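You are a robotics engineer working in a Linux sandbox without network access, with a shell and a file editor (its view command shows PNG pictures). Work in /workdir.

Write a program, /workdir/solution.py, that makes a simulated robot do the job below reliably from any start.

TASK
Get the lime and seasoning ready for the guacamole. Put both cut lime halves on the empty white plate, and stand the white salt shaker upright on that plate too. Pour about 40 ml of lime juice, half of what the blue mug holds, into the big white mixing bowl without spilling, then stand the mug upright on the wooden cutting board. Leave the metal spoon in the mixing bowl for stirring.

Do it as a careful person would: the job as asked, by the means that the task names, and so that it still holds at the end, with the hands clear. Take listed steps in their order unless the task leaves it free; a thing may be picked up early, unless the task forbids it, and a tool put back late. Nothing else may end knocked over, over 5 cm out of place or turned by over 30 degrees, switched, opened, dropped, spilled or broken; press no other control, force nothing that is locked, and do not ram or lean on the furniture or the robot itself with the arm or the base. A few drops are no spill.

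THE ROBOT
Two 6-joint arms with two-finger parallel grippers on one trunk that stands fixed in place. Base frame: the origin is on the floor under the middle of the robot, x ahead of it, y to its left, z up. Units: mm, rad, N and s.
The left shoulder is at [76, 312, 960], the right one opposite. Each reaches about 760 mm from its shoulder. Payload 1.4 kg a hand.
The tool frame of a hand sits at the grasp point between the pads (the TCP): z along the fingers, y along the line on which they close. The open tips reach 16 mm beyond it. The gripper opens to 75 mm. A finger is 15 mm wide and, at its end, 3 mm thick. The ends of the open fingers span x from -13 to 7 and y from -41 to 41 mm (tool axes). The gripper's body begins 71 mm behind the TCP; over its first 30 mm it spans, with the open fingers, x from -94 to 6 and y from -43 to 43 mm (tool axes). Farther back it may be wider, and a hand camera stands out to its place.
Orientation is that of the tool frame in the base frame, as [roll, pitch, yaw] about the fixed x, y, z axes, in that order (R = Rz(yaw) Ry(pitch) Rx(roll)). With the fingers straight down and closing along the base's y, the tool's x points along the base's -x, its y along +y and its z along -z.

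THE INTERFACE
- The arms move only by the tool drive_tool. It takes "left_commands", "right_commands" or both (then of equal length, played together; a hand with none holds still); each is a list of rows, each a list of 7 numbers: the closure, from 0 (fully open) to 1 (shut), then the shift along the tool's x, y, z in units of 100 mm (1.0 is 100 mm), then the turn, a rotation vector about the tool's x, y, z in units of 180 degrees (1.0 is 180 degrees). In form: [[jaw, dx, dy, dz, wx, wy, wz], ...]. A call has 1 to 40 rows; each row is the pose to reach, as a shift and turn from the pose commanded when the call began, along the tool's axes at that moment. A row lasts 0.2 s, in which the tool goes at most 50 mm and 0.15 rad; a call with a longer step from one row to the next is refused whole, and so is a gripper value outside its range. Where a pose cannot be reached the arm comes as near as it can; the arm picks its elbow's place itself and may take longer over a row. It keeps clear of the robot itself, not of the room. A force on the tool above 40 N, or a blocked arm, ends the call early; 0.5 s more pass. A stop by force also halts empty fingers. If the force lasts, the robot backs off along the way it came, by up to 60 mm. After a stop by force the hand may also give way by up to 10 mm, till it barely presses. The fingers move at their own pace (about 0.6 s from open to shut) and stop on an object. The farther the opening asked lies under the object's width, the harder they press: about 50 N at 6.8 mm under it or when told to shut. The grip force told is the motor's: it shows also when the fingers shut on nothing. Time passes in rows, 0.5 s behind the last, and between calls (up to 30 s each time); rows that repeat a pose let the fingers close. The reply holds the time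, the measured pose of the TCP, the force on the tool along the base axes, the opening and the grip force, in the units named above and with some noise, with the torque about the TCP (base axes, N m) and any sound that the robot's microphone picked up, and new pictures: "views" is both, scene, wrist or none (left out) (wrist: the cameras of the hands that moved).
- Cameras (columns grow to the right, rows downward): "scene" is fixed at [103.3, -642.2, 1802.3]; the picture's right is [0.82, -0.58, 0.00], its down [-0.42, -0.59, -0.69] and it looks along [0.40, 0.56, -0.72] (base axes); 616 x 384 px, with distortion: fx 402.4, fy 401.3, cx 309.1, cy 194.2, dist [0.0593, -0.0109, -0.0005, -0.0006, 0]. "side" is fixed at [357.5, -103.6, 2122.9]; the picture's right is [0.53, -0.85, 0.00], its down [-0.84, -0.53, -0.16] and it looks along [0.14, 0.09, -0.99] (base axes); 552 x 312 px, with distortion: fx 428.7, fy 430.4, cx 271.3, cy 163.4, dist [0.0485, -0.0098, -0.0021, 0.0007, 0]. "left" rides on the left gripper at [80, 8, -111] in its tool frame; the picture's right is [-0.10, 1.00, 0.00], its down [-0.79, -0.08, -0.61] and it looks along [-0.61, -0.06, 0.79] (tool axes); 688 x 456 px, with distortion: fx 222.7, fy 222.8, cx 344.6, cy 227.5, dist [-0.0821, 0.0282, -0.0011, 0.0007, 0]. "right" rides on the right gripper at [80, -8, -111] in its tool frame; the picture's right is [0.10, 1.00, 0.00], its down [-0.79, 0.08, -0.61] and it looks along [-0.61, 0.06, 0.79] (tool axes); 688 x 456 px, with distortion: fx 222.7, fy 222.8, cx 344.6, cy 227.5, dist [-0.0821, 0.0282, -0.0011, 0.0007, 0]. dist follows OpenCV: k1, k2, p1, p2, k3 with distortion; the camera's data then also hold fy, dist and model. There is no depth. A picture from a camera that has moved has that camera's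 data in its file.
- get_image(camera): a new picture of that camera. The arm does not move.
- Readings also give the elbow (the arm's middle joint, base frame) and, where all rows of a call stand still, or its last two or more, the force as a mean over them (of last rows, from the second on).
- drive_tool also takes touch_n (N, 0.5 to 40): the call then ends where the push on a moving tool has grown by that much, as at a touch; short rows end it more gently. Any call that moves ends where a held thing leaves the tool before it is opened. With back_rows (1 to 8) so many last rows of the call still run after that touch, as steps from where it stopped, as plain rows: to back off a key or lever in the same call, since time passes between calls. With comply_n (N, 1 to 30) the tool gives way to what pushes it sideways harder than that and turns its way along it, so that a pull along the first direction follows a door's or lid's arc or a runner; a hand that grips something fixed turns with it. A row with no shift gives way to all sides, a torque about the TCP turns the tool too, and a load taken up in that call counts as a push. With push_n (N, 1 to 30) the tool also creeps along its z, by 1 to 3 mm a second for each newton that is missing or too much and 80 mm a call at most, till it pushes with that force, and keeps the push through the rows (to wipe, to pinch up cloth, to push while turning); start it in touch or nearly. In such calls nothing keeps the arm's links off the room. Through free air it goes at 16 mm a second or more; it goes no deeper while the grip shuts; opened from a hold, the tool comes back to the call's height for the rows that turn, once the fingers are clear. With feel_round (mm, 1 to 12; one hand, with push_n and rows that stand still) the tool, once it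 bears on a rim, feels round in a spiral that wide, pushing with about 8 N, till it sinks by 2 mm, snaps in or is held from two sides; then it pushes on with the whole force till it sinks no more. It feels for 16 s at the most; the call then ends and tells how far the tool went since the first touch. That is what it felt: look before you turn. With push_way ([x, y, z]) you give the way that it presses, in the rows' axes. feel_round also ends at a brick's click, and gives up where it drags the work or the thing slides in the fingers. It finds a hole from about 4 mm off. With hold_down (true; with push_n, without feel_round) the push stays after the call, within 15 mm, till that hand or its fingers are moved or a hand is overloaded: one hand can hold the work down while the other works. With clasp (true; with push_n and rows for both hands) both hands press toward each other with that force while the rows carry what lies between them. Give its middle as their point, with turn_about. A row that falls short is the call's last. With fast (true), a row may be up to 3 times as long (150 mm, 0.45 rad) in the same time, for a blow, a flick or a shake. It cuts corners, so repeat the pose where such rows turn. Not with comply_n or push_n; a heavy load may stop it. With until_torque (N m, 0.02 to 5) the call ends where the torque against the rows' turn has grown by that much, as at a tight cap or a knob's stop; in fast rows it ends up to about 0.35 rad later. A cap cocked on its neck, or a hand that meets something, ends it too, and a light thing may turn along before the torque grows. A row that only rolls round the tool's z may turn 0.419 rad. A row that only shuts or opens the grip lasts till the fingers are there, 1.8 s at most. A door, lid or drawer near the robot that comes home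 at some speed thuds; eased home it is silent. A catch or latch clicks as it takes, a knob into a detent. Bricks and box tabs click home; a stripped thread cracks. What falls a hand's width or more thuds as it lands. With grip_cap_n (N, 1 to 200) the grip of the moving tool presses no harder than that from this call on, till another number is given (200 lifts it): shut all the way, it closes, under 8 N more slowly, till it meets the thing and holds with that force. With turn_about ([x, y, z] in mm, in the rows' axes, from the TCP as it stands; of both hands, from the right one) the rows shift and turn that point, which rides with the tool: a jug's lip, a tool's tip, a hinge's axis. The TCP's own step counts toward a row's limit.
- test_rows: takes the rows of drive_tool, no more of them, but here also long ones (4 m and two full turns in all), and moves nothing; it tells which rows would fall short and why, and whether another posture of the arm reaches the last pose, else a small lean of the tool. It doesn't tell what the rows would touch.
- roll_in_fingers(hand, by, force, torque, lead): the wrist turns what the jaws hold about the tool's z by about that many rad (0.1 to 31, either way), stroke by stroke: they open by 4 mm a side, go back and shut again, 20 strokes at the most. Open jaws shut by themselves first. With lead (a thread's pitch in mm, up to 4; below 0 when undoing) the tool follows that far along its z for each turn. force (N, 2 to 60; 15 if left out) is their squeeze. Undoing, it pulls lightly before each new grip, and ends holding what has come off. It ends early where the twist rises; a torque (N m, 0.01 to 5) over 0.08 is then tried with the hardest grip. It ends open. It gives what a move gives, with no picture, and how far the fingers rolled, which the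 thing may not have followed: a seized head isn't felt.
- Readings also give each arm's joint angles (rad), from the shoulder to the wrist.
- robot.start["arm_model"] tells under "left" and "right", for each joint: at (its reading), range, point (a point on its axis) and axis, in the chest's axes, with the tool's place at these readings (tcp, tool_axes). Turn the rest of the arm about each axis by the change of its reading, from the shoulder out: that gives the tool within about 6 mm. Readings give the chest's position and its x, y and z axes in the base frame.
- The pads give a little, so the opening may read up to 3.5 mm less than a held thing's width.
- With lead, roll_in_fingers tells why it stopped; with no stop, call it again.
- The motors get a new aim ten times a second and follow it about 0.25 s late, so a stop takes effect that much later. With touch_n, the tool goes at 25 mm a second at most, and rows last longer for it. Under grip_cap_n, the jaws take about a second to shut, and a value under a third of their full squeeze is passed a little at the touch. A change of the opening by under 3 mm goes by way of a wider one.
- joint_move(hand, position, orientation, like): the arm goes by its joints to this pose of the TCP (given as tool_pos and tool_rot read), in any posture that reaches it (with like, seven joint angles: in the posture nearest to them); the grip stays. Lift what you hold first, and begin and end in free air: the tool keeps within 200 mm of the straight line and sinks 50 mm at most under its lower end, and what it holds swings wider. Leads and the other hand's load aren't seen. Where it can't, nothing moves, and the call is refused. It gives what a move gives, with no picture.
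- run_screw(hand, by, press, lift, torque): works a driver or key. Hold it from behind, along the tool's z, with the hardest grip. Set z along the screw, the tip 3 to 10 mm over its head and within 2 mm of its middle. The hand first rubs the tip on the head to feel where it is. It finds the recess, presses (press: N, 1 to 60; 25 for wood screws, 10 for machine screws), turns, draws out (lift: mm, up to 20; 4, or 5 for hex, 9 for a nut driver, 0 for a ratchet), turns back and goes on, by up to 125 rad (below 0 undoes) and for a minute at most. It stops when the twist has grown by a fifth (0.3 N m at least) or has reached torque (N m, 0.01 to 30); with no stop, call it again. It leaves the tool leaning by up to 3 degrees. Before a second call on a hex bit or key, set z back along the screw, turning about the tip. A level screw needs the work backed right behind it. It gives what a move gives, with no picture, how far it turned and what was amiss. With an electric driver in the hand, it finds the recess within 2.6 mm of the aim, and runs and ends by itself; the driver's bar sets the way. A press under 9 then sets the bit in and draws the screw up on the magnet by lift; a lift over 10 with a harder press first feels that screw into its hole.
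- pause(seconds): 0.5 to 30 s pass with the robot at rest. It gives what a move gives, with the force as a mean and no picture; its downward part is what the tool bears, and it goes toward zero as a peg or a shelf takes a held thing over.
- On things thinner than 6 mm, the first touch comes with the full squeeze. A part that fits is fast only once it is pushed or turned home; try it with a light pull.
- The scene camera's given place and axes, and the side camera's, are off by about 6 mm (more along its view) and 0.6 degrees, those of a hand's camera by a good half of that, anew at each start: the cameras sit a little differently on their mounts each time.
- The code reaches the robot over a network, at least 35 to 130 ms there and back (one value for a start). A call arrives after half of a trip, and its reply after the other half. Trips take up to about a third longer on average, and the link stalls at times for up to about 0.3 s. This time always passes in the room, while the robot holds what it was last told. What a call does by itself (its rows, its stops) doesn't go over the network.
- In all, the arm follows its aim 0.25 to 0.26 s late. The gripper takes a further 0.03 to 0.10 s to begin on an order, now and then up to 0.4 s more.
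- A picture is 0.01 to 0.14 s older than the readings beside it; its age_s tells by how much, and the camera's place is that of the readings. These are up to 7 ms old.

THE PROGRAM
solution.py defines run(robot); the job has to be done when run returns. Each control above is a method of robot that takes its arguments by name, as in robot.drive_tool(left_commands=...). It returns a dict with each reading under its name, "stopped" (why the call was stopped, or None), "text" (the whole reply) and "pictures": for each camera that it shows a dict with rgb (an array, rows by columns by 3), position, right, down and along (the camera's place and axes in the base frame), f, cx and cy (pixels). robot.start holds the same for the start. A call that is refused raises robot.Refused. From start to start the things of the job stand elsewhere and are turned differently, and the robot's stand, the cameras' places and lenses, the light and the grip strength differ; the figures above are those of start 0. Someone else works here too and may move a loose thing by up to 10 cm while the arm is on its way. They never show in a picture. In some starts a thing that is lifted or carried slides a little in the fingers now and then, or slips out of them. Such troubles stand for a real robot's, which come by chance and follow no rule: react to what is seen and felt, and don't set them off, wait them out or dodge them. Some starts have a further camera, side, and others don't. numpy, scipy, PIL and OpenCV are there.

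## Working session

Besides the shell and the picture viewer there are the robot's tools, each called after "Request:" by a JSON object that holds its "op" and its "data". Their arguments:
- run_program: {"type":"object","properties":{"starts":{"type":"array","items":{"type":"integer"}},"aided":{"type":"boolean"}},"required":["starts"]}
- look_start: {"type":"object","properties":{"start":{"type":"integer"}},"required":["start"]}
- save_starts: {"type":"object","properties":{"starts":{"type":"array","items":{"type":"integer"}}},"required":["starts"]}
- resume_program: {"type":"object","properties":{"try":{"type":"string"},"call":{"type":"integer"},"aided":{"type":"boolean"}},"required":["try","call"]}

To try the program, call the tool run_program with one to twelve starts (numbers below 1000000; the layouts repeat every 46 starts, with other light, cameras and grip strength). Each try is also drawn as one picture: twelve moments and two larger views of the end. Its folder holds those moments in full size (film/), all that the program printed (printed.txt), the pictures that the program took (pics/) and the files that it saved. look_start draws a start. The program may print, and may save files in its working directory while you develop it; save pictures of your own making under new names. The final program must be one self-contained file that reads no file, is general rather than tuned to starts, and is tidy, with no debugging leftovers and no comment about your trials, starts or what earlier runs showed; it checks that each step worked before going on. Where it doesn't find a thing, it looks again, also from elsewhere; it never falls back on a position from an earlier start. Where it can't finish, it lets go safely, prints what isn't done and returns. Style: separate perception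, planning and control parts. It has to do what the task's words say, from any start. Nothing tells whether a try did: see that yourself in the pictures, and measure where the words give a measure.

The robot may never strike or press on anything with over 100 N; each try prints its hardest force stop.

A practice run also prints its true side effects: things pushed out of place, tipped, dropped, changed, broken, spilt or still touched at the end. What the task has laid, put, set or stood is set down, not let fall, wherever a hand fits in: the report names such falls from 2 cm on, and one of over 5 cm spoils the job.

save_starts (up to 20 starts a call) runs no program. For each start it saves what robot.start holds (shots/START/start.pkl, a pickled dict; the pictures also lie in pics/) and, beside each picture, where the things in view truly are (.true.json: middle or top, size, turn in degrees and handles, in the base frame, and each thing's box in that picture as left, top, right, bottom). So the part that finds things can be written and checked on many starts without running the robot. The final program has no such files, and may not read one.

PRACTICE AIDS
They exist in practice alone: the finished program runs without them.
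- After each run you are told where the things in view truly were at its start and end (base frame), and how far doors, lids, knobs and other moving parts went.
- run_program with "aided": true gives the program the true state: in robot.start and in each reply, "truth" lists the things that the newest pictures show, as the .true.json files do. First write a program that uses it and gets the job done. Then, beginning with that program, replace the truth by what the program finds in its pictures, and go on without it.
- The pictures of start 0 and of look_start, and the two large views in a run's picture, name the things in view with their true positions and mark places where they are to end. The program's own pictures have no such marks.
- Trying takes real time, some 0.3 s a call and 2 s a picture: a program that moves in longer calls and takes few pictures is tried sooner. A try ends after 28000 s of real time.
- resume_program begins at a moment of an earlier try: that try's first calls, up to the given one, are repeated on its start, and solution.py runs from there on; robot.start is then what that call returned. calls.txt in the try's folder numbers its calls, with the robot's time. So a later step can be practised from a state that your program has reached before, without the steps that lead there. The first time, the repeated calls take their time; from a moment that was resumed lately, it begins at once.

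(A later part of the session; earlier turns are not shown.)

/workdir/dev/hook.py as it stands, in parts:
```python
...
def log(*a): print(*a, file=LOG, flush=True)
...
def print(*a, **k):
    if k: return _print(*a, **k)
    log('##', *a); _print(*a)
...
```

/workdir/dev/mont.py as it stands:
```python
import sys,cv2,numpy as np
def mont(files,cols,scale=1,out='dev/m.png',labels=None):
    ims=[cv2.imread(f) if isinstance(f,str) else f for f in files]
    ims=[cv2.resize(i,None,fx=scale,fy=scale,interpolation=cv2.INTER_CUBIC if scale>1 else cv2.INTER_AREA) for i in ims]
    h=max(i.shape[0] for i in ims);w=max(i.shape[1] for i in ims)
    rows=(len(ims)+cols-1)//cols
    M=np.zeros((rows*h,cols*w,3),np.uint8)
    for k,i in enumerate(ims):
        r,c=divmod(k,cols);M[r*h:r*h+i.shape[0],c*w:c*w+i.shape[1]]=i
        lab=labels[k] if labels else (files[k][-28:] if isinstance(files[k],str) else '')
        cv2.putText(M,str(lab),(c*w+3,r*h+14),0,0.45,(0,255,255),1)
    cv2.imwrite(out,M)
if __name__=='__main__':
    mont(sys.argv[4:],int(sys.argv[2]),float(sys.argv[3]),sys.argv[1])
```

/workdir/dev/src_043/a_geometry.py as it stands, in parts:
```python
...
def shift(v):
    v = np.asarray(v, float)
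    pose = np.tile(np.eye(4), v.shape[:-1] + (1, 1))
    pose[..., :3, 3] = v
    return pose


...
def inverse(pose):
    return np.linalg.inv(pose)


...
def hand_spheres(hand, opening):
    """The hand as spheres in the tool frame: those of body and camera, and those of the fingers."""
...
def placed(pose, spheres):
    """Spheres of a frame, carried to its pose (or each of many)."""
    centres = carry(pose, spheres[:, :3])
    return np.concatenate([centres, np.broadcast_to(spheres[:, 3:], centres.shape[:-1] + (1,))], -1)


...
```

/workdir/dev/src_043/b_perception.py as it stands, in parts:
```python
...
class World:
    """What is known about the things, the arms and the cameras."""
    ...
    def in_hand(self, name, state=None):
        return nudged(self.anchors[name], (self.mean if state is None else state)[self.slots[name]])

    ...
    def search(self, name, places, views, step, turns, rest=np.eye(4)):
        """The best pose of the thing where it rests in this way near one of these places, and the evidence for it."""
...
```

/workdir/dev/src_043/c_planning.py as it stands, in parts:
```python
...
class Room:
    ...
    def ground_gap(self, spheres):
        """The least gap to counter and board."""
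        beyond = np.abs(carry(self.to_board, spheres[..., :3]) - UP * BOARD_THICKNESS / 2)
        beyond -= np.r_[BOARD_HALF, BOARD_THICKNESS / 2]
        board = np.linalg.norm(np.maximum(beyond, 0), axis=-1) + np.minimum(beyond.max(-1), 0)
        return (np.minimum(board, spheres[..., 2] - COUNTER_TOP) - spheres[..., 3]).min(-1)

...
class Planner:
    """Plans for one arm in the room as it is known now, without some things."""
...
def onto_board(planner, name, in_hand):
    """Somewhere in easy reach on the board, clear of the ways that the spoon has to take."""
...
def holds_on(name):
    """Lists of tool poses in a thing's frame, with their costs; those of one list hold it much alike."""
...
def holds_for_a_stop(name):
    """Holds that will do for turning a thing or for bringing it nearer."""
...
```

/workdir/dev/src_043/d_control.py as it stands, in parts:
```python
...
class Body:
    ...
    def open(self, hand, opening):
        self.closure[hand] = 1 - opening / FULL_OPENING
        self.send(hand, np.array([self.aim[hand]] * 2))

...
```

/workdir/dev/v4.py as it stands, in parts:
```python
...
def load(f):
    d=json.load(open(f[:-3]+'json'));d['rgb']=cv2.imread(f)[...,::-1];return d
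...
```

```bash
cd /workdir; p=runs/045_start320; python dev/mont.py dev/m.png 3 0.66 $p/v119.jpg $p/v123.jpg $p/v129.jpg $p/v130.jpg $p/v131.jpg $p/v142.jpg; cat src/b_perception.py | sed -n 1,330p
```

```text
# ======================================================================================
# PERCEPTION: outlines of the shapes are matched to colour edges; one Kalman filter holds
# the things' poses together with the errors of the arms and of the cameras
# ======================================================================================

# Weights of log red, green and blue, and the values that count as "not" and "quite" that colour.
COLOURS = {"wood": ((1, -1, 0), 0.1, 0.45), "white": ((-1, 0, 1), -0.75, -0.15), "blue": ((-1, 0, 1), -0.7, 0.3),
           "green": ((-2, 3, -1), 0.1, 0.8), "metal": ((-1, 1, 0), -0.5, -0.05), "dark": ((-2, -0.5, 1.5), -7, -3)}
UNPAINTED = len(COLOURS)
ARM_SPREAD = np.r_[np.array([0.5, 0.8, 0.8, 4, 2, 1.5]) * DEG, 10, 6, 6, np.array([0.4, 0.6, 0.3]) * DEG]
PLAY_SPREAD = np.r_[1.2, 1.2, 1.2, np.full(3, 0.3 * DEG)]
MOUNT_SPREAD = np.r_[2.3, 2.3, 4.5, np.full(3, 0.3 * DEG)]
FIXED_SPREAD = np.r_[6, 6, 12, np.full(3, 0.6 * DEG)]
SLIP_SPREAD = np.r_[2.5, 1.5, 2.5, np.array([2, 5, 2]) * DEG]
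COMPASS = np.arange(-180, 180, 4) * DEG
TRUSTED_FIT = 0.35  # the share of an outline's points that have to lie on edges
SURE = 0.04  # the least sureness at which pictures confirm a thing
# The evidence needed to call a thing found; 1 is a whole, clear outline in one picture.
FOUND = {"board": 0.2, "bowl": 0.3, "plate": 0.2, "mug": 0.3, "salt": 0.35, "fallen salt": 1.0, "lime": 0.4,
         "spoon": 0.3}


def sample(image, pixels):
    """The image's values at pixels [rows, columns, 2]."""
    pixels = np.float32(pixels)
    parts = [cv2.remap(image, pixels[i:i + 30000], None, cv2.INTER_LINEAR, borderMode=cv2.BORDER_REPLICATE)
             for i in range(0, len(pixels), 30000)]
    return np.concatenate(parts)


def grid(middle, half, step):
    xs, ys = (np.arange(m - h, m + h + 1, step) for m, h in zip(middle, half))
    return np.stack(np.meshgrid(xs, ys, [0.0]), -1).reshape(-1, 3)


def camera_pose(picture):
    left, _, right = np.linalg.svd(np.c_[picture["right"], picture["down"], picture["along"]])
    pose = shift(picture["position"])
    pose[:3, :3] = left @ right
    return pose


class View:
    """One picture: its lens, its colour maps, and what is known to stand in front of what."""

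    def __init__(self, name, picture):
        self.name = name
        self.given = camera_pose(picture)
        self.pose = self.given
        self.focal = np.array([picture["f"], picture.get("fy", picture["f"])])
        self.centre = np.array([picture["cx"], picture["cy"]])
        self.distortion = np.array(picture.get("dist", np.zeros(5)), float)
        self.rgb = cv2.GaussianBlur(np.float32(picture["rgb"]), (0, 0), 0.7)
        self.size = np.array(self.rgb.shape[1::-1])
        logs = np.log(self.rgb + 6)
        self.maps = {colour: np.clip((logs @ np.float32(weights) - low) / (high - low), 0, 1)
                     for colour, (weights, low, high) in COLOURS.items()}
        self.depth = self.paint = None

    @property
    def eye(self):
        return self.pose[:3, 3]

    def project(self, points):
        """Pixels of points; those beside or behind the camera fall outside the picture."""
        local = (points - self.eye) @ self.pose[:3, :3]
        ahead = np.maximum(local[..., 2], np.hypot(local[..., 0], local[..., 1]) / 2.4 + 1e-9)
        x, y = local[..., 0] / ahead, local[..., 1] / ahead
        k1, k2, p1, p2, k3 = self.distortion
        r = x * x + y * y
        gain = 1 + r * (k1 + r * (k2 + r * k3))
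        bent = [x * gain + 2 * p1 * x * y + p2 * (r + 2 * x * x), y * gain + p1 * (r + 2 * y * y) + 2 * p2 * x * y]
        return np.stack(bent, -1) * self.focal + self.centre

    def rays(self, pixels):
        """The directions in which the camera sees these pixels."""
        lens = np.array([[self.focal[0], 0, self.centre[0]], [0, self.focal[1], self.centre[1]], [0, 0, 1]])
        flat = cv2.undistortPoints(np.float64(pixels)[:, None], lens, self.distortion)[:, 0]
        return np.c_[flat, np.ones(len(flat))] @ self.pose[:3, :3].T

    def trace(self, points, normals):
        """Pixels of points, and the pixels that they move for each mm along their normals."""
        pixels = self.project(points)
        return pixels, (self.project(points + 0.1 * normals) - pixels) * 10

    def outline(self, solid, pose, gap):
        """The outline of a solid at a pose, in the base frame, with points gap pixels apart."""
        points, normals = solid.outline(carry(inverse(pose), [self.eye])[0], gap / self.focal[0])
        return carry(pose, points), normals @ pose[:3, :3].T

    def cover(self, solids, spheres):
        """Draw (solid, pose, colour) and the arms' spheres into a depth picture."""
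        drawn = [(np.linalg.norm(carry(pose, [solid.middle]) - self.eye) * (colour != "dark") + 1e4 * flat,
                  self.project(self.outline(solid, pose, 5)[0]), list(COLOURS).index(colour))
                 for solid, pose, colour, flat in solids]
        for centre, radius in ((sphere[:3], sphere[3]) for sphere in spheres):
            distance = np.linalg.norm(centre - self.eye)
            across = unit(np.cross(centre - self.eye, [0.3, 0.5, 0.8]))
            rim = ring(radius + 6, 0, 0, 10)[:, :2] @ [across, np.cross(unit(centre - self.eye), across)]
            if (centre - self.eye) @ self.pose[:3, 2] > 0:
                drawn.append((distance, self.project(centre + rim), list(COLOURS).index("dark")))
        self.depth = np.full(self.rgb.shape[:2], 1e5, np.float32)
        self.paint = np.full(self.rgb.shape[:2], UNPAINTED, np.uint8)
        for distance, polygon, paint in sorted(drawn, key=lambda item: -item[0]):
            if len(polygon) > 2:
                polygon = [np.rint(polygon).astype(np.int32)]
                cv2.fillPoly(self.depth, polygon, float(distance))
                cv2.fillPoly(self.paint, polygon, paint)
        self.depth = cv2.erode(self.depth, np.ones((5, 5), np.uint8))

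    def cells(self, pixels):
        index = np.clip(np.rint(pixels), 0, self.size - 1).astype(int)
        return index[..., 1], index[..., 0]

    def shows(self, pixels, distance):
        """Whether these pixels are in the picture with nothing known nearer than the distance."""
        inside = np.all((pixels > 4) & (pixels < self.size - 5), -1)
        return inside & (self.depth[self.cells(pixels)] > distance - 1)

    def shows_edge(self, pixels, steps, distance, colour):
        """As shows, and with another colour behind the edge."""
        behind = self.paint[self.cells(pixels + 3 * unit(steps))]
        other = behind == UNPAINTED if colour == "metal" else behind != list(COLOURS).index(colour)
        return self.shows(pixels, distance) & other

    def contrast(self, colour, pixels, steps, inward, outward):
        """How much more of the colour lies so many mm inside these edge points than outside."""
        scale = np.maximum(np.linalg.norm(steps, axis=-1, keepdims=True), 1e-6)
        inner = sample(self.maps[colour], pixels - steps * np.maximum(inward, 1.0 / scale))
        outer = sample(self.maps[colour], pixels + steps * np.maximum(outward, 2.0 / scale))
        return np.clip(inner - outer, -0.2, 0.4)

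    def find_edges(self, colour, pixels, ways, windows):
        """Pixels along each way to the edge where the colour ends, and the size of that step."""
        far = int(np.ceil(windows.max()))
        offsets = np.arange(-far, far + 1.0)
        line = sample(self.maps[colour], pixels[:, None] + np.arange(-far - 3, far + 4.0)[:, None] * ways[:, None])
        steps = cv2.filter2D(line, -1, np.float32([[1, 1, 1, 0, -1, -1, -1]]) / 3)[:, 3:-3]
        merit = np.minimum(steps, 0.5 + 0.1 * steps) * np.exp(-0.5 * (offsets / windows[:, None]) ** 2)
        best = np.where(np.abs(offsets) <= windows[:, None], merit, -1).argmax(1)
        fine = np.arange(-2.5, 2.6, 0.5)
        line = sample(self.rgb, pixels[:, None] + (offsets[best, None] + fine)[..., None] * ways[:, None])
        slope = np.linalg.norm(line[:, 2:] - line[:, :-2], axis=2)
        slope = np.maximum(slope - 0.7 * slope.max(1, keepdims=True), 0) + 1e-9
        return offsets[best] + slope @ fine[1:-1] / slope.sum(1), steps[np.arange(len(best)), best]


@dataclass
class Marks:
    """Outline points of one thing in one picture."""
    name: str
    colour: str
    points: np.ndarray
    normals: np.ndarray
    share: float  # the part of the whole outline that they are
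    motion: np.ndarray  # how each moves, relative to the camera, with the filter's state


def motion_of(points, pose, slope):
    """How points of a body move with the state, given how its pose does."""
    return slope[None, :3] + np.cross(slope[3:].T[None], (points - pose[:3, 3])[:, None]).swapaxes(1, 2)


class World:
    """What is known about the things, the arms and the cameras."""

    def __init__(self):
        self.slots, self.mean, self.cov = {}, np.zeros(0), np.zeros((0, 0))
        self.anchors, self.holders = {}, {}
        self.read, self.opening, self.mounts = {}, {}, {}
        self.scene_eye = None
        self.leaning_spoon = []  # its spheres, once it has been let go in the bowl
        self.handle_votes, self.end_votes = np.zeros(len(COMPASS)), 0.0
        self.random = np.random.default_rng(0)
        for hand in HANDS:
            self.reset(hand + " arm", ARM_SPREAD)
            self.reset(hand + " play", PLAY_SPREAD)
            self.reset(hand, MOUNT_SPREAD)
        for camera in ("scene", "side"):
            self.reset(camera, FIXED_SPREAD)

    # ---- the state

    def reset(self, name, spread):
        if name not in self.slots:
            self.slots[name] = np.arange(len(spread)) + len(self.mean)
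            self.mean, self.cov = np.pad(self.mean, (0, len(spread))), np.pad(self.cov, (0, len(spread)))
        slot = self.slots[name]
        self.mean[slot] = self.cov[slot] = self.cov[:, slot] = 0
        self.loosen(name, spread)

    def loosen(self, name, spread):
        slot = self.slots[name]
        self.cov[slot, slot] += np.square(spread)

    def note_arm(self, hand, pose, opening):
        """New readings; the play of the joints is forgotten with the way gone."""
        if hand in self.read:
            moved = twist_between(self.read[hand], pose)
            kept = np.exp(-(np.linalg.norm(moved[:3]) + 200 * np.linalg.norm(moved[3:])) / 300)
            slot = self.slots[hand + " play"]
            self.mean[slot] *= kept
            self.cov[slot] *= kept
            self.cov[:, slot] *= kept
            self.loosen(hand + " play", PLAY_SPREAD * np.sqrt(1 - kept**2))
        self.read[hand], self.opening[hand] = pose, opening

    def put(self, name, pose, spread):
        """The thing rests about here, upright or on its side."""
        rest = ON_ITS_SIDE if tilt_of(pose) > 60 * DEG else np.eye(4)
        ground = pose @ inverse(rest)
        self.anchors[name], self.holders[name] = shift(ground[:3, 3]) @ spin(2, bearing(ground[:3, 0])) @ rest, None
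        self.reset(name, [spread, spread, 0.3, 0, 0, min(spread, 8.0) * DEG * self.shows_turn(name)])
        if name == "mug":
            self.handle_votes = 0.1 * np.cos(COMPASS - bearing(pose[:3, 0]))
        if name == "salt":
            self.end_votes = 0.0

    def put_in_hand(self, name, hand, pose_in_hand):
        self.anchors[name], self.holders[name] = pose_in_hand, hand
        self.reset(name, SLIP_SPREAD)

    def unsettle(self, name):
        """Allow for a thing having been nudged, or having slid in the fingers."""
        turn = 2 * DEG if self.shows_turn(name) and name != "board" else 0.0
        self.loosen(name, SLIP_SPREAD if self.holders[name] else [3, 3, 0, 0, 0, turn])

    def forget(self, name):
        self.anchors.pop(name, None)
        self.holders.pop(name, None)

    def load_of(self, hand):
        return next((name for name, holder in self.holders.items() if holder == hand), None)

    def lies(self, name):
        """Whether the thing rests on its side."""
        return not self.holders[name] and tilt_of(self.anchors[name]) > 60 * DEG

    def shows_turn(self, name):
        return not shape_of(name).round or self.lies(name)

    # ---- poses that follow from the state

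    def arm(self, hand, state=None):
        state = self.mean if state is None else state
        return Arm(hand, state[self.slots[hand + " arm"]], state[self.slots[hand + " play"]])

    def tool(self, hand, state=None):
        return self.arm(hand, state).true_pose(self.read[hand])

    def angles(self, hand):
        return self.arm(hand).true_angles(self.read[hand])

    def spheres(self, hand):
        return np.vstack(arm_spheres(hand, self.arm(hand).frames(self.angles(hand)), self.opening[hand]))

    def in_hand(self, name, state=None):
        return nudged(self.anchors[name], (self.mean if state is None else state)[self.slots[name]])

    def pose(self, name, state=None):
        hand = self.holders[name]
        return self.tool(hand, state) @ self.in_hand(name, state) if hand else self.in_hand(name, state)

    def place(self, name):
        return self.pose(name)[:3, 3]

    def hold(self, name, tool):
        """A thing's pose in fingers that shut at this tool pose; they turn one that lies parallel to themselves."""
        hold = inverse(tool) @ self.pose(name)
        axis = hold[:3, 2]
        turn = -unit(np.cross(axis, [0, 1, 0])) * np.arcsin(axis[1]) * self.lies(name)
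        return nudged(shift(PAD), np.r_[0, 0, 0, turn]) @ shift(-PAD) @ hold

    def camera(self, view, state=None):
        error = nudged(np.eye(4), (self.mean if state is None else state)[self.slots[view.name]])
        if view.name in HANDS:
            return self.tool(view.name, state) @ self.mounts[view.name] @ error
        return view.given @ error

    def slope(self, pose_of, slots, hand):
        """The twist of a pose for each unit of the state."""
        slope, here = np.zeros((6, len(self.mean))), pose_of(self.mean)
        slots = slots + ([hand + " arm", hand + " play"] if hand in HANDS else [])
        for i in np.concatenate([self.slots[name] for name in slots]):
            state = self.mean.copy()
            state[i] += 1e-4
            slope[:, i] = twist_between(here, pose_of(state)) / 1e-4
        return slope

    def on_board(self, places, inset=0.0):
        local = carry(inverse(self.pose("board")), np.reshape(places, (-1, 3)))
        return np.all(np.abs(local[:, :2]) < BOARD_HALF - inset, 1).reshape(np.shape(places)[:-1])

    def grounded(self, places, thing):
        """These places at the height of whatever would carry the thing there."""
        places = np.array(places, float)
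        places[..., 2] = np.where(self.on_board(places), BOARD_TOP, COUNTER_TOP)
        for name in ("plate", "bowl"):
            if name in self.anchors and name != thing:
                inside = np.linalg.norm((places - self.place(name))[..., :2], axis=-1) < 90
                places[..., 2] = np.where(inside, self.place(name)[2] + PLATE_FLOOR, places[..., 2])
        return places

    # ---- pictures

    def prepare(self, view, without=None):
        """Set the picture's camera pose and what hides what in it, without one thing or solid."""
        view.pose = self.camera(view)
        solids = [(solid, self.pose(name), shape_of(name).colour, name == "plate")
                  for name in self.anchors if name not in ("board", without)
                  for solid in shape_of(name).solids if solid is not without]
        spheres = []
        for hand in HANDS:
            tool = self.tool(hand)
            solids += [(solid, tool, "dark", False) for solid in PALM_SOLIDS if hand == view.name]
            solids += [(solid, tool @ shift([0, side * self.opening[hand] / 2, 0]), "dark", False)
                       for side, solid in FINGER_SOLIDS.items() if hand == view.name]
            if hand != view.name:
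                spheres += list(self.spheres(hand))
        view.cover(solids, spheres)

    def stands_out(self, view, colour, points):
        """Whether these points have a background against which their colour shows: metal needs the wood."""
        if colour != "metal":
            return True
        rays = points - view.eye
        return self.on_board(view.eye + rays * (BOARD_TOP - view.eye[2]) / np.minimum(rays[..., 2:], -1e-6), 6)
```

View /workdir/dev/m.png

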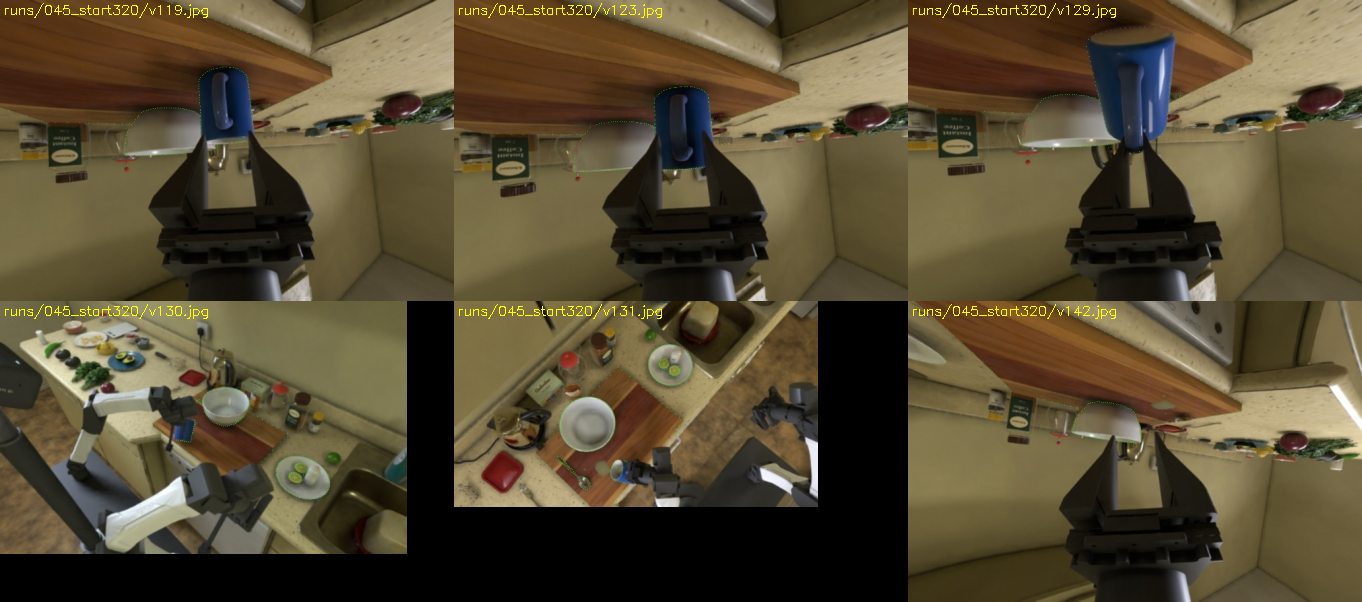

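```bash
cd /workdir; cat > dev/mugstat.py <<'E'
import glob,re
rows=[]
for f in sorted(glob.glob('runs/0[34]*_start*/log.txt')):
    L=open(f).read().split('\n')
    slips=sum('left the tool' in l and '!!' in l for l in L)
    for i,l in enumerate(L):
        if l.startswith('TAKE mug'):
            try:
                a=L[i+1]; p=re.search(r' p(\d+)',a)[1]; w=float(re.search(r' w ([\d.]+)',a)[1]); g=re.search(r' g ([\d.]+)',a)[1]
                if w<9: continue
                z=re.search(r'at \[(.*?)\]',a)[1].split()[2]
                seg=[]
                for m in L[i+2:i+70]:
                    if m.startswith(('SET_DOWN','LET_GO','##','RECOVER')) or (seg and 'held' in seg[-1] and 'call' in m): break
                    seg.append(m)
                w2=[re.search(r' w ([\d.]+)',m)[1] for m in seg if ' call ' in m]
                held=[m for m in seg if 'held mug' in m]
                t=re.search(r'tilt ([\d.]+)',held[-1])[1] if held else '-'
                mv=re.search(r'moved (.*)',held[-1])[1] if held else ''
                print(f.split('/')[1][:3],f.split('start')[1][:-8],'p'+p,'z',z,'w',w,w2[-1:] ,'g',g,'tilt',t,re.sub(r' +',' ',mv),'slips',slips,'!!' if any('!!' in m for m in seg) else '')
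            except Exception as e: print(f,e)
E
python dev/mugstat.py | tail -75; sed -n 330,621p src/b_perception.py
```

```text
030 281 p50 z 988.2 w 12.3 ['12.3'] g 52.1 tilt 3.8 [-1.8 1.3 -1.2] [-0.9 3. -0.8] slips 1 
030 281 p55 z 990.7 w 12.7 ['12.7'] g 52.1 tilt 1.2 [-1. -1.8 -0.8] [-0. 0.9 0.2] slips 1 
030 282 p60 z 991.2 w 13.0 ['12.9'] g 56.5 tilt 4.2 [ 2.6 -0.5 -2.5] [-0.1 2.8 -0.4] slips 0 
030 283 p55 z 989.6 w 12.5 ['12.5'] g 59.8 tilt 2.8 [-2.4 1.5 0.4] [-0.5 1.7 0.9] slips 0 
030 284 p50 z 986.2 w 12.2 ['12.2'] g 58.1 tilt 3.1 [-1.7 -0.1 0.3] [-0.2 2.4 -0.6] slips 0 
030 285 p50 z 989.2 w 12.1 ['12.1'] g 50.3 tilt 4.5 [-0.8 -0.1 -2.1] [-1. 3.7 0.2] slips 0 
030 289 p60 z 993.4 w 12.6 ['12.6'] g 53.2 tilt 4.0 [ 3.8 0.1 -3. ] [ 0.6 3.2 -0.4] slips 1 
030 354 p60 z 990.6 w 12.8 ['12.5'] g 50.9 tilt 1.0 [ 5.9 -0.5 -4.3] [-0. 1. -1.] slips 0 
037 309 p55 z 990.1 w 12.5 ['12.5'] g 56.8 tilt 3.1 [-0.6 0.1 -0.6] [-0.3 2.1 0.1] slips 0 
037 314 p55 z 990.6 w 12.5 ['12.5'] g 59.3 tilt 3.4 [-0.8 -0.7 -1. ] [-0.7 2.1 -0. ] slips 0 
037 333 p60 z 991.1 w 12.9 ['12.9'] g 52.4 tilt 3.7 [ 4.5 -0.3 -2.8] [-0.9 3.7 -0.5] slips 0 
040 326 p50 z 987.6 w 12.0 ['12.0'] g 49.7 tilt 2.5 [-1.6 -0.3 1.4] [1.1 2. 0.1] slips 0 
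040 326 p50 z 987.8 w 12.3 ['12.3'] g 50.2 tilt 3.8 [-0.8 -0.1 -0.2] [0.6 2.4 0.2] slips 0 
040 372 p50 z 988. w 12.9 ['12.9'] g 50.3 tilt 1.3 [-1.8 -0.7 0.6] [ 0.2 0.6 -0.2] slips 0 
041 286 p55 z 990.1 w 12.9 ['12.8'] g 57.2 tilt 7.2 [ 7.7 0.3 -3.1] [-0.8 6.5 -1.7] slips 0 
041 288 p60 z 991.1 w 12.8 ['12.8'] g 50.9 tilt 3.5 [ 2.2 0.2 -1.5] [1.5 2.5 0.1] slips 0 
041 291 p40 z 986. w 19.5 ['13.7'] g 51.3 tilt 46.3 [-0.2 -0. -0.2] [-0. 0. -0.1] slips 1 
041 291 p40 z 985.2 w 20.1 ['20.1'] g 50.5 tilt 2.9 [ 3.4 0.4 -0.5] [-0.7 1.9 -0.2] slips 1 
041 292 p55 z 991.3 w 12.8 ['12.8'] g 56.7 tilt 2.8 [-1.5 1.2 0.6] [0.2 1.8 0.7] slips 0 
041 293 p55 z 986.7 w 12.5 ['12.5'] g 54.4 tilt 1.3 [ 0.7 -0.5 -1.6] [-0.1 0.1 0.2] slips 0 
041 294 p40 z 985.6 w 20.1 ['20.1'] g 58.1 tilt 1.6 [ 2.3 0.9 -0.3] [-0.8 1.2 -0.4] slips 0 
041 295 p55 z 1019.3 w 9.9 [] g 59.0 tilt -  slips 2 !!
041 295 p56 z 1021.3 w 9.0 ['8.9'] g 58.9 tilt 1.1 [ 2.6 1.2 -3.2] [ 0.4 -1.4 0.1] slips 2 
041 295 p55 z 989.5 w 12.3 ['12.3'] g 59.0 tilt 2.2 [-0.4 0.5 -0.2] [-0.6 1.3 0.4] slips 2 
041 297 p50 z 987.1 w 12.7 ['12.7'] g 55.9 tilt 3.6 [-1.8 -1.2 0.7] [-0.7 2.8 -0.6] slips 0 
041 297 p50 z 986. w 12.2 ['12.2'] g 55.9 tilt 2.4 [-0.7 -1.5 0.9] [-0.3 1.8 0.2] slips 0 
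041 297 p50 z 986.8 w 12.2 ['12.3'] g 55.7 tilt 5.9 [ 4.5 -0.2 0.8] [-0.2 5.4 -0.1] slips 0 
041 379 p56 z 1020.2 w 9.3 ['9.2'] g 52.3 tilt 2.6 [ 1.1 -0.1 -2.1] [ 3.8 -2.9 3.1] slips 1 
041 379 p60 z 991. w 12.8 ['13.0'] g 51.9 tilt 2.2 [ 2.7 -1.8 -4.8] [0.5 2. 0.4] slips 1 
043 298 p40 z 985.8 w 20.3 ['19.4'] g 59.1 tilt 1.5 [ 4.6 0.1 -1.2] [-0.2 1.2 0. ] slips 0 
043 299 p40 z 986.8 w 20.4 ['20.4'] g 54.4 tilt 2.1 [2. 0.6 0.6] [-0.2 1.2 0. ] slips 0 
043 300 p50 z 986.7 w 12.4 ['12.4'] g 51.7 tilt 2.7 [-1.9 0.5 0.9] [-0.5 1.9 0. ] slips 0 
043 301 p55 z 1021.2 w 9.0 ['9.0'] g 54.8 tilt 3.3 [ 1.5 1.5 -5.1] [ 1.8 -3.7 1.7] slips 0 
043 301 p50 z 988.3 w 12.1 ['12.1'] g 53.7 tilt 3.5 [-2.9 0.3 0.3] [-0.3 2.6 0.2] slips 0 
043 302 p40 z 987.4 w 20.2 ['20.2'] g 55.2 tilt 2.7 [ 3.1 -0.1 -0.5] [-0.4 2.3 -1. ] slips 1 
043 303 p40 z 985.7 w 19.3 ['19.3'] g 57.9 tilt 5.9 [ 7.4 -1.3 -0.1] [ 1.5 4.9 -0.5] slips 1 
043 304 p50 z 987.4 w 12.7 ['12.8'] g 58.0 tilt 5.3 [ 4.9 0.1 -0.4] [ 0.2 4.3 -0.1] slips 0 
043 305 p50 z 987.3 w 12.3 ['12.3'] g 51.9 tilt 3.9 [-2.4 2.1 1.4] [-0.6 2.4 0.6] slips 0 
043 306 p50 z 988.1 w 12.2 ['12.2'] g 58.1 tilt 3.3 [-1. -1.9 0.8] [ 0.5 2.9 -1. ] slips 0 
043 307 p50 z 991.2 w 12.4 ['12.4'] g 52.7 tilt 2.9 [-2.3 -0.7 1.8] [-0. 2.4 0.2] slips 0 
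045 318 p50 z 985.1 w 12.3 ['12.3'] g 56.3 tilt 3.4 [-0.4 1. -1.9] [-0.2 2.6 0.5] slips 1 
045 320 p50 z 986. w 12.3 ['14.0'] g 59.0 tilt 48.9 [ 0.6 0.5 -1.8] [-0. 0.6 0.2] slips 0 

    def thing_marks(self, view, slopes):
        marks = []
        for name in self.anchors:
            shape, pose = shape_of(name), self.pose(name)
            parts, count = [], 1e-9
            for solid in shape.solids:
                points, normals = view.outline(solid, pose, 8 if name == "board" else 3)
                distance = np.linalg.norm(carry(pose, [solid.middle]) - view.eye)
                distance += {"board": 2e4, "plate": 1e4}.get(name, 0)
                keep = view.shows_edge(*view.trace(points, normals), distance, shape.colour)
                parts.append(np.c_[points, normals][keep & self.stands_out(view, shape.colour, points)])
                count += len(points)
            parts = np.vstack(parts)
            if len(parts) >= 5:
                points, normals = np.hsplit(parts[::1 + len(parts) // 100], 2)
                motion = motion_of(points, pose, slopes[name]) - motion_of(points, view.pose, slopes["camera"])
                marks.append(Marks(name, shape.colour, points, normals, len(parts) / count, motion))
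        return marks

    def finger_marks(self, view, slopes):
        tool, points, normals = self.tool(view.name), [], []
        for side, (k, (start, end)) in itertools.product((-1, 1), enumerate(FINGER_EDGES)):
            line = carry(tool, (beads(start, end, 3.0)[1:, :3] + [0, self.opening[view.name] / 2, 0]) * [1, side, 1])
            normal = unit(np.cross(line - view.eye, line[-1] - line[0]))
            points.append(line)
            normals.append(normal * np.sign(normal @ tool[:3, 1] * side * (1 if k < 2 else -1))[:, None])
        points, normals = np.vstack(points), np.vstack(normals)
        motion = motion_of(points, tool, slopes["tool"]) - motion_of(points, view.pose, slopes["camera"])
        return [Marks("fingers", "dark", points, normals, 1.0, motion)]

    def rough_fit(self, view, marks):
        """Try many states that the filter deems possible; go to the one that fits best."""
        values, vectors = np.linalg.eigh(self.cov)
        root = vectors * np.sqrt(np.maximum(values, 0))
        thinned = [(m, slice(None, None, 1 + len(m.points) // 30)) for m in marks]
        traces = [view.trace(m.points[k], m.normals[k]) for m, k in thinned]
        doubt = np.vstack([np.einsum("ni,nij->nj", m.normals[k], m.motion[k]) @ root
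                           * np.linalg.norm(steps, axis=1)[:, None] for (m, k), (_, steps) in zip(thinned, traces)])
        _, sizes, ways = np.linalg.svd(doubt / np.sqrt(len(doubt)), full_matrices=False)
        if sizes[0] < 2.0:
            return
        ways, best = ways[:6] @ root.T, np.zeros(len(sizes[:6]))
        for width, count in ((1.2, 2500), (0.4, 800), (0.15, 400)):
            blur = np.clip(width * sizes[0] / 4, 2.0, 7.0)
            scatter = np.minimum(1.2, width * sizes[0] / np.maximum(sizes[:6], 1e-6))
            tries = best + np.r_[[0 * best], self.random.normal(size=(count, len(best))) * scatter]
            merit = -0.15 * np.sum(tries**2, 1)
            for (m, k), (_, steps) in zip(thinned, traces):
                pixels = view.project(m.points[k] + np.einsum("nij,sj->sni", m.motion[k] @ ways.T, tries))
                merit += view.contrast(m.colour, pixels, unit(steps), blur, blur).sum(1)
            best = tries[merit.argmax()]
        self.mean = self.mean + best @ ways

    def fine_fit(self, view, marks_of, slopes, prior):
        """Pull the outlines onto the edges; tell for each thing how much shows and how well it fits."""
        fits, cov = {}, self.cov
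        for turn, (pixel_window, window) in enumerate(((9, 6), (7, 4), (5, 3), (3, 2), (3, 2))):
            if turn % 2 == 0:
                self.prepare(view)
            view.pose = self.camera(view)
            rows, misses, widths, weights = [], [], [], []
            for m in marks_of(view, slopes):
                pixels, steps = view.trace(m.points, m.normals)
                scale = np.linalg.norm(steps, axis=1)
                width = np.clip(window * scale, pixel_window, 2.5 * pixel_window)
                miss, step = view.find_edges(m.colour, pixels, unit(steps), width)
                clear = step > 0.1
                fits[m.name] = (m.share, np.mean(clear & (np.abs(miss) < np.maximum(1.5, 1.8 * scale))))
                trusted = turn < 3 or fits[m.name][1] > TRUSTED_FIT
                rows.append(np.einsum("ni,nij->nj", m.normals, m.motion) * scale[:, None])
                misses.append(miss)
                widths.append(width / 3)
                weights.append(trusted * clear * min(1, 30 / len(miss)) / (1.2**2 + (0.8 * scale) ** 2))
            if not rows:
                break
            rows, misses, widths, weights = (np.concatenate(a) for a in (rows, misses, widths, weights))
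            start = self.mean
            for _ in range(4):
                weight = weights / (1 + ((misses - rows @ (self.mean - start)) / widths) ** 2) ** 2
                cov = np.linalg.solve(np.eye(len(prior)) + self.cov @ (rows.T * weight) @ rows, self.cov)
                self.mean = prior + cov @ (rows.T * weight) @ (misses + rows @ (start - prior))
        self.cov = (cov + cov.T) / 2
        self.prepare(view)
        return fits

    def absorb(self, view):
        """Update all that is known by a picture that was taken with the arms where they are."""
        slopes = {name: self.slope(lambda state: self.pose(name, state), [name], self.holders[name])
                  for name in self.anchors}
        slopes["camera"] = self.slope(lambda state: self.camera(view, state), [view.name], view.name)
        prior = self.mean
        self.prepare(view)
        marks = self.thing_marks(view, slopes)
        if marks:
            self.rough_fit(view, marks)
        fits = self.fine_fit(view, self.thing_marks, slopes, prior)
        if "mug" in fits and fits["mug"][1] > 0.4 and not self.holders["mug"]:
            self.vote_on_handle(view)
        if "salt" in fits and fits["salt"][1] > 0.4 and self.lies("salt"):
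            self.vote_on_ends(view)
        return fits

    def absorb_all(self, views):
        """Absorb pictures; tell for each thing how surely they show it (above 0) or its absence."""
        sureness = dict.fromkeys(self.anchors, 0.0)
        for view in views:
            for name, (share, fit) in self.absorb(view).items():
                sureness[name] += share * (fit - 0.4)
        return sureness

    def vote_on_handle(self, view):
        """Turn the mug to where the pictures so far show its handle, or could be hiding it."""
        self.prepare(view, without=MUG_EAR)
        poses = shift(self.place("mug")) @ spin(2, COMPASS)
        self.handle_votes = 0.9 * self.handle_votes + self.evidence("mug", [MUG_EAR], poses, [view], 2.5)
        turns = wrap(COMPASS - bearing(self.pose("mug")[:3, 0]))
        if self.handle_votes.max() > self.handle_votes[np.abs(turns) < 12 * DEG].max() + 0.08:
            self.anchors["mug"] = self.anchors["mug"] @ spin(2, turns[self.handle_votes.argmax()])
            self.loosen("mug", [0, 0, 0, 0, 0, 8 * DEG])
        self.prepare(view)

    def blueness_of_foot(self, view):
        """How much bluer the salt looks near its foot than near its top; a nearer picture counts for more."""
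        axis = carry(self.pose("salt"), np.outer([8, 13, 18, 23, 45, 67, 72, 77, 82], UP))
        along, distance = unit(axis[-1] - axis[0]), np.linalg.norm(view.eye - axis[4])
        side = np.cross(along, np.cross(unit(view.eye - axis[4]), along))
        pixels = view.project(axis + FOOTPRINT["salt"] * unit(side))
        blue = np.log(sample(view.rgb, pixels[None])[0] + 6) @ [-1, 0, 1]
        weight = view.shows(pixels, distance - 45).all() * np.linalg.norm(side) * 200 / distance
        return weight * (blue[:4] - blue[5:]).mean()

    def vote_on_ends(self, view):
        """Turn the fallen salt end for end where the pictures so far show its bluish foot at the other end."""
        votes = self.end_votes + self.blueness_of_foot(view)
        if votes < 0:
            self.put("salt", self.pose("salt") @ inverse(ON_ITS_SIDE) @ spin(2, np.pi) @ ON_ITS_SIDE, 5.0)
        self.end_votes = abs(votes)

    def calibrate_mount(self, view):
        """Find how a hand's camera sits on its mount from the outline of the open fingers."""
        slopes = {"tool": self.slope(lambda state: self.tool(view.name, state), [], view.name),
                  "camera": self.slope(lambda state: self.camera(view, state), [view.name], view.name)}
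        self.fine_fit(view, self.finger_marks, slopes, self.mean)

    # ---- searching

    def evidence(self, name, solids, poses, views, slack):
        """For each pose, the sum over the views of how well the outline fits, to within slack mm."""
        colour, total = shape_of(name).colour, np.zeros(len(poses))
        for view in views:
            eyes = carry(inverse(poses), [view.eye])[:, 0]
            merit, count = np.zeros(len(poses)), np.full(len(poses), 1e-9)
            groups = np.unique(np.rint(unit(eyes) * 5) @ [1, 11, 121], return_inverse=True)[1]
            for solid, group in itertools.product(solids, range(groups.max() + 1)):
                members = np.flatnonzero(groups == group)
                eye = eyes[members].mean(0)
                size = np.ptp(solid.corners, axis=0)
                points, normals = solid.outline(eye, np.linalg.norm(size) / np.linalg.norm(eye - solid.middle) / 14)
                if len(points) < 3:
                    continue
                points = carry(poses[members], points)
                pixels, steps = view.trace(points, normals @ np.swapaxes(poses[members, :3, :3], 1, 2))
                distance = np.linalg.norm(eyes[members] - solid.middle, axis=1)[:, None]
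                distance += 2e4 * (name in ("board", "plate"))
                seen = view.shows_edge(pixels, steps, distance, colour) & self.stands_out(view, colour, points)
                seen &= view.shows_edge(pixels, -steps, distance, colour)
                contrast = view.contrast(colour, pixels, steps, min(slack, size[1] / 4), slack + 1)
                merit[members] += np.sum(seen * (contrast - 0.08), 1) / 0.32
                count[members] += len(normals)
            total += merit / count
        return total

    def search(self, name, places, views, step, turns, rest=np.eye(4)):
        """The best pose of the thing where it rests in this way near one of these places, and the evidence for it."""
        shape = shape_of(name)
        for view in views:
            self.prepare(view, without=name)
        poses = (shift(places)[:, None] @ spin(2, turns)).reshape(-1, 4, 4)
        merit = self.evidence(name, shape.solids[:1], poses @ rest, views, step * 0.7)
        best = poses[np.argsort(-merit)[:40]]
        if len(shape.solids) > 1 or rest is ON_ITS_SIDE:
            best = (best[:, None] @ spin(2, COMPASS)).reshape(-1, 4, 4)
        merit = self.evidence(name, shape.solids, best @ rest, views, step * 0.6)
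        return best[merit.argmax()] @ rest, merit.max()

    def vacant(self, name, places):
        """Those of the places where no other small thing stands."""
        keep = np.ones(len(places), bool)
        for other in self.anchors:
            if other != name and other not in ("board", "plate") and not self.holders[other]:
                apart = np.linalg.norm((places - self.place(other))[:, :2], axis=1)
                keep &= apart > FOOTPRINT[kind_of(other)] + FOOTPRINT[kind_of(name)] - 10
        return places[keep]

    def look_for(self, name, views, near=None, radius=None):
        """Search a thing near a place, or wherever it may stand; a known one moves only to a better fit."""
        step = {"board": 14.0, "plate": 8.0, "bowl": 7.0}.get(name, 5.0)
        turns = {"board": np.arange(-30, 31, 5), "spoon": np.arange(0, 180, 45)}.get(name, np.zeros(1)) * DEG
        if near is not None:
            places = grid(near, (radius, radius), step)
            places = places[np.linalg.norm((places - near)[:, :2], axis=1) < radius]
        elif name == "board":
            places = grid((620, 100), (250, 600), step)
        else:
            places = grid(self.place("board"), BOARD_HALF + ((40, 380) if name == "plate" else 20), step)
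        if name in ("board", "plate"):
            places[:, 2] = COUNTER_TOP
            places = places if name == "board" else places[~self.on_board(places, -40)]
        else:
            places = places[carry(inverse(self.pose("board")), places)[:, 0] > -BOARD_HALF[0]]
            places = self.vacant(name, self.grounded(places, name))
        if not len(places):
            return
        pose, merit = self.search(name, places, views, step, turns)
        if name == "salt" and near is not None:
            fallen, proof = self.search(name, places, views, step, np.arange(0, 180, 20) * DEG, ON_ITS_SIDE)
            if proof > max(merit + 0.1, FOUND["fallen salt"]):
                pose, merit = fallen, proof
        needed = FOUND[kind_of(name)]
        if name in self.anchors:
            present = self.evidence(name, shape_of(name).solids, self.pose(name)[None], views, 3.0)[0]
            needed = max(needed, present + 0.15)
        if merit > needed:
            self.put(name, pose, 25.0 if len(views) == 1 else 10.0)

    def look_between_fingers(self, name, views):
        """Search a load that may have swung and slid in the fingers; it moves only to a good fit."""
        hand, trial = self.holders[name], copy.deepcopy(self)
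        for view in views:
            self.prepare(view, without=name)
        slides = grid((0, 0), (36, 36), 4)[:, [0, 2, 1]]
        moves = (shift(slides)[:, None] @ spin(1, np.arange(-64, 65, 4) * DEG)).reshape(-1, 4, 4)
        holds = moves @ self.in_hand(name)
        merit = self.evidence(name, shape_of(name).solids, self.tool(hand) @ holds, views, 3.0)
        merit += moves[:, 0, 0] / 5 - np.linalg.norm(moves[:, :3, 3], axis=1) / 400
        trial.put_in_hand(name, hand, holds[merit.argmax()])
        for _ in range(3):
            trial.unsettle(name)
            sureness = trial.absorb_all(views)[name]
        if sureness > 2.5 * SURE:
            self.put_in_hand(name, hand, trial.in_hand(name))

    def spoon_in_bowl(self, view):
        """How clearly a picture shows a thin, dark line from the bowl's floor up to its rim; 1 is the most."""
        self.prepare(view, without="bowl")
        rim = self.place("bowl") + BOWL_HEIGHT * UP
        feet = self.place("bowl") + grid((0, 0), (42, 42), 7)[:, None, None] + 14 * UP
        runs = rim + ring(BOWL_RADIUS - 2, 2, 0, 180)[:, None, :3] - feet
        points = (feet + np.linspace(0.2, 1.2, 16)[:, None] * runs).reshape(-1, 16, 3)
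        sights = view.eye - points
        pixels, steps = view.trace(points, unit(np.cross(sights, points[:, -1:] - points[:, :1])))
        in_mouth = points + sights * (rim[2] - points[..., 2:]) / np.maximum(sights[..., 2:], 1)
        seen = np.linalg.norm(in_mouth - rim, axis=-1) < BOWL_RADIUS - 15
        seen &= view.shows(pixels, np.linalg.norm(sights, axis=-1))
        aside = unit(steps) * np.maximum(9 * np.linalg.norm(steps, axis=-1, keepdims=True), 3.0)
        matt = cv2.morphologyEx(np.log(view.rgb.mean(2) + 6), cv2.MORPH_OPEN, np.ones((7, 7), np.uint8))
        left, middle, right = (sample(matt, pixels + k * aside) for k in (-1, 0, 1))
        return np.max(np.mean(seen * np.clip((np.minimum(left, right) - middle) / 0.15, -0.5, 1), 1))

    def juice(self, view):
        """The ml in the mug by the level that best fits a picture of its inside, and how well it fits."""
        view.pose, pose = self.camera(view), self.pose("mug")
        mouth = grid((0, 0), (33, 33), 0.7)
        pixels = view.project(carry(pose, mouth[np.linalg.norm(mouth, axis=1) < 33] + MUG_HEIGHT * UP))
        colours, rays = sample(view.rgb, pixels[:, None])[:, 0], view.rays(pixels)
        yellow = (colours[:, 1] - colours[:, 2]) / (colours[:, 1] + 6)
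        cubes = np.vstack([grid((0, 0), (36, 36), 1.0) + height * UP for height in np.arange(0.5, MUG_HEIGHT)])
        heights = np.sort(carry(pose, cubes[within_mug(cubes)])[:, 2])
        amounts, fits = np.arange(2, 130, 1), []
        for height in heights[amounts * 1000]:
            wet = within_mug(carry(inverse(pose), view.eye + rays * (height - view.eye[2]) / rays[:, 2:]))
            fits.append(np.corrcoef(wet, yellow)[0, 1] if 0.03 < wet.mean() < 0.97 else 0.0)
        return np.mean(amounts[np.array(fits) > max(fits) - 0.004]), max(fits)

    def survey(self, views):
        """Find all things that aren't known yet, the big ones first; tell which are still missing."""
        fixed = [view for view in views if view.name not in HANDS]
        for view in fixed:
            for name in ("board", "bowl", "mug"):
                if name not in self.anchors and (name == "board" or "board" in self.anchors):
                    self.look_for(name, [view])
            self.absorb(view)
        if "board" in self.anchors:
            for view in views[len(fixed):]:
                self.absorb(view)
            for name in THINGS:
                if name not in self.anchors:
                    self.look_for(name, views)
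            for view in views:
                self.absorb(view)
        return [name for name in THINGS if name not in self.anchors]
```

```bash
cd /workdir; export OMP_NUM_THREADS=1 OPENBLAS_NUM_THREADS=1; cat > dev/t13.py <<'E'
import sys; sys.path.insert(0,'/workdir/dev')
exec(open('/workdir/dev/lib.py').read())
def world(f):
    d,n,raw=pickle.load(open(f,'rb')); w=World(); w.__dict__.update(d); return w
for k in (184,185,187):
    w=world(f'/workdir/runs/043_start306/w{k}.pkl'); h=w.holders['spoon']; ih=w.in_hand('spoon'); P=Planner(w,h)
    tool=shift([520,150,935])@inverse(ih); f=placed(tool,hand_spheres(h,26)[1])
    print(k,'finger gap',P.room.ground_gap(f).round(2),'board cost',onto_board(P,'spoon',ih)[1])
for tools,c in holds_on('spoon')+holds_for_a_stop('spoon'):
    f=placed(tools[0],hand_spheres('left',26)[1]); print((f[:,2]-f[:,3]).min().round(1),end=' ')
E
python dev/t13.py; echo; cat dev/mock.py; grep -n -E "^12[3-8] " runs/045_start320/calls.txt; n=$(grep -n "swung" runs/041_start291/log.txt | head -1 | cut -d: -f1); head -$n runs/041_start291/log.txt | grep -v -E "  see|held" | tail -18 | cut -c1-150
```

```text
184 finger gap -1.14 board cost inf
185 finger gap 0.43 board cost 0.46929474006055333
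187 finger gap 1.44 board cost 0.4694857618177145
2.3 2.5 2.6 2.6 2.3 2.5 2.6 2.6 2.3 2.5 2.6 2.6 2.3 2.5 2.6 2.6 11.0 11.3 11.5 11.6 11.6 11.6 11.6 11.0 11.3 11.5 11.6 11.6 11.6 11.6 
exec(open('/workdir/dev/lib.py').read())
import traceback,os
MOUNT={h:inverse(rpose(start(0),h))@camera_pose(start(0)['pictures'][h]) for h in HANDS}
def desc(h,t):
    z=t[:3,2];return f"{h[0]} p{np.arccos(-z[2])/DEG:.0f} h{wrap(bearing(t[:3,1])-np.pi/2-bearing(t[:3,3]-ARM_BASE[h]))/DEG:.0f}"
N=[0];LAST=[0];_pm=plan_move
def plan_move(*a):
    LAST[0]=_pm(*a);return LAST[0]
class MB(Body):
    def __init__(s,w):
        s.world=w;w.mounts=MOUNT
        for h in HANDS:w.note_arm(h,PARKED[h],75.)
        s.weight=dict.fromkeys(HANDS,0.);s.cameras=['scene'];w.scene_eye=np.array(start(N[0])['pictures']['scene']['position'])
    def follow(s,h,path,pace,keep_bias=False):s.world.note_arm(h,s.world.arm(h).read_pose(path[-1]),s.world.opening[h])
    def weigh(s,h):pass
    def correct_aim(s,h):pass
    def wait(s,t):pass
    def picture(s,c):pass
    def settle(s,*a):pass
    def open(s,h,o):s.world.opening[h]=o
    def squeeze(s,h,f):s.world.opening[h]={14:48,40:40,60:13,30:11,8:13}[f] if not s.world.load_of(h) else 11;return s.world.opening[h]
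class MJ(Job):
    def __init__(s,n):
        Job.__init__.__globals__['Body']=lambda r,w:MB(w)
        N[0]=n;Job.__init__(s,None);s.out=[];s.views=[None]*3
        for h in HANDS:s.world.mean[s.world.slots[h+' arm'][3]]=float(os.environ.get('OFF',0))*DEG;s.world.note_arm(h,s.world.arm(h).read_pose(s.world.arm(h).solve(PARKED[h])[0]),75.)
        for k,p in truth(n).items():s.world.put(k,p,1.)
    def look(s,*a,**k):return True
    def take(s,n,h):
        m=LAST[0];s.out.append(f"{n[:3]}{'' if m.goal.__name__[:4] in ('onto','over','into') else '*'} {m.cost:.1f} {desc(m.hand,m.tool)}");Job.take(s,n,h)
    def pour_out(s,p):
        h=s.world.holders['mug'];t=p.pose(75*DEG)@inverse(s.world.in_hand('mug'));pl=Planner(s.world,h);s.out[-1]+=f" POUR sw{pl.arm.solve(t)[0][4]/DEG-90:.0f} slack{min(pl.arm.solve(p.pose(k*DEG)@inverse(s.world.in_hand('mug')))[1] for k in (48,61,76)):.0f} cam{wrap(p.way-bearing(s.world.scene_eye-p.lip))/DEG:.0f}"
    def lower(s,n,*a):
        p=Job.lower(s,n,*a);h=s.world.holders[n];s.out[-1]+=' > '+desc(h,s.world.tool(h))+(f' s{np.arcsin(-p[2,0])/DEG:.0f} roll{s.world.angles(h)[5]/DEG:.0f}' if n=='spoon' else '');return p
World.spoon_in_bowl=lambda w,v:1.
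print0=print
def print(*a,**k):
    if not str(a[0]).startswith('juice'):print0(*a,**k)
World.juice=lambda w,v:(40. ,1.)
if __name__=='__main__':
  for n in eval(sys.argv[1]):
    j=MJ(n);w=j.world;t0=time.process_time()
    steps=[(lambda k=k:j.put_on_plate(k)) for k in sorted(LIMES,key=lambda k:w.place(k)[0])+['salt']]+[j.pour,j.stand_mug,j.lay_spoon,lambda:[j.park(h) for h in HANDS]]
    if len(sys.argv)>2:
        for k,o in zip(LIMES+('salt',),([43,0,6],[-20,38,6],[-10,-20,6])):
            if not (k=='salt' and sys.argv[2]=='salt'):w.put(k,shift(w.place('plate')+o),1.)
        steps={'mug':steps[3:],'salt':steps[2:3],'pour':steps[3:5]}[sys.argv[2]]
    for st in steps:
        try:st()
        except Trouble as e:
            j.out.append('!!'+str(e)+' @'+'/'.join(f.name for f in traceback.extract_tb(e.__traceback__)[1:]))
            for h in HANDS:
                if w.load_of(h):w.forget(w.load_of(h))
                w.note_arm(h,PARKED[h],75.)
    print(n,f'{time.process_time()-t0:.0f}s',' | '.join(j.out),flush=True)
123:123 186.3 s get_image
124:124 188.0 s drive_tool
125:125 189.2 s drive_tool
126:126 190.6 s drive_tool
127:127 196.2 s drive_tool
128:128 198.2 s drive_tool
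   settled [ 1.4 -1.6  0.2]
    call 113 t=237.3 l rows 6 at [ 412.9   88.7 1009.6] p40 lead [ 1.   0.3 -5.4] F [-0.8, -1.3, 1.9] w 41.6 g 0.1 
   settled [-0.4  0.7 -0.3]
    call 115 t=240.2 l rows 5 at [422.5  90.  986.9] p40 lead [ 0.8  0.2 -5.5] F [-1.1, 0.7, 1.9] w 41.6 g 0.0 
   settled [ 0.7 -0.2 -0.2]
TAKE mug left cpu 90
    call 116 t=241.6 l rows 3 at [422.3  90.  986. ] p40 lead [ 1.   0.2 -4.6] F [-0.9, 0.3, 1.0] w 19.5 g 51.3 {'grip_cap_n': 60}
    call 117 t=247.9 l rows 28 at [ 411.6   92.2 1047.5] p40 lead [ 8.3 -4.7 17.8] F [-3.0, 3.7, -5.6] w 13.7 g 50.8 
   settled [-0.2 -2.1  2.6]
    call 122 t=264.7 l rows 7 at [ 412.8   91.4 1040.1] p40 lead [ 8.3 -2.5 15.8] F [-2.4, -0.6, -2.4] w 13.7 g 50.8 
   settled [-0.2  2.2  0.3]
    call 123 t=266.5 l rows 6 at [ 412.1   91.3 1039.3] p40 lead [-0.1  1.5 -4.1] F [1.8, -2.1, 3.0] w 13.7 g 51.0 
    call 124 t=267.7 l rows 3 at [ 412.1   91.1 1039.1] p40 lead [-0.1  1.7 -4. ] F [1.2, -1.9, 3.0] w 13.5 g 11.3 {'grip_cap_n': 8.0}
    call 125 t=273.2 l rows 24 at [351.8  93.3 989.5] p40 lead [-2.1  0.5  1.9] F [3.5, -2.0, 0.6] w 13.6 g 11.8 
LET_GO mug cpu 104
    call 126 t=274.4 l rows 2 at [351.7  93.4 989.4] p40 lead [-2.   0.4  2. ] F [2.3, -3.5, 0.9] w 37.8 g 0.0 
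    call 127 t=276.4 l rows 7 at [ 325.2   91.5 1048. ] p40 lead [-1.8  1.6  5.3] F [0.9, 1.4, -2.7] w 37.8 g 0.2 
## Trouble: the mug has swung in the fingers
```

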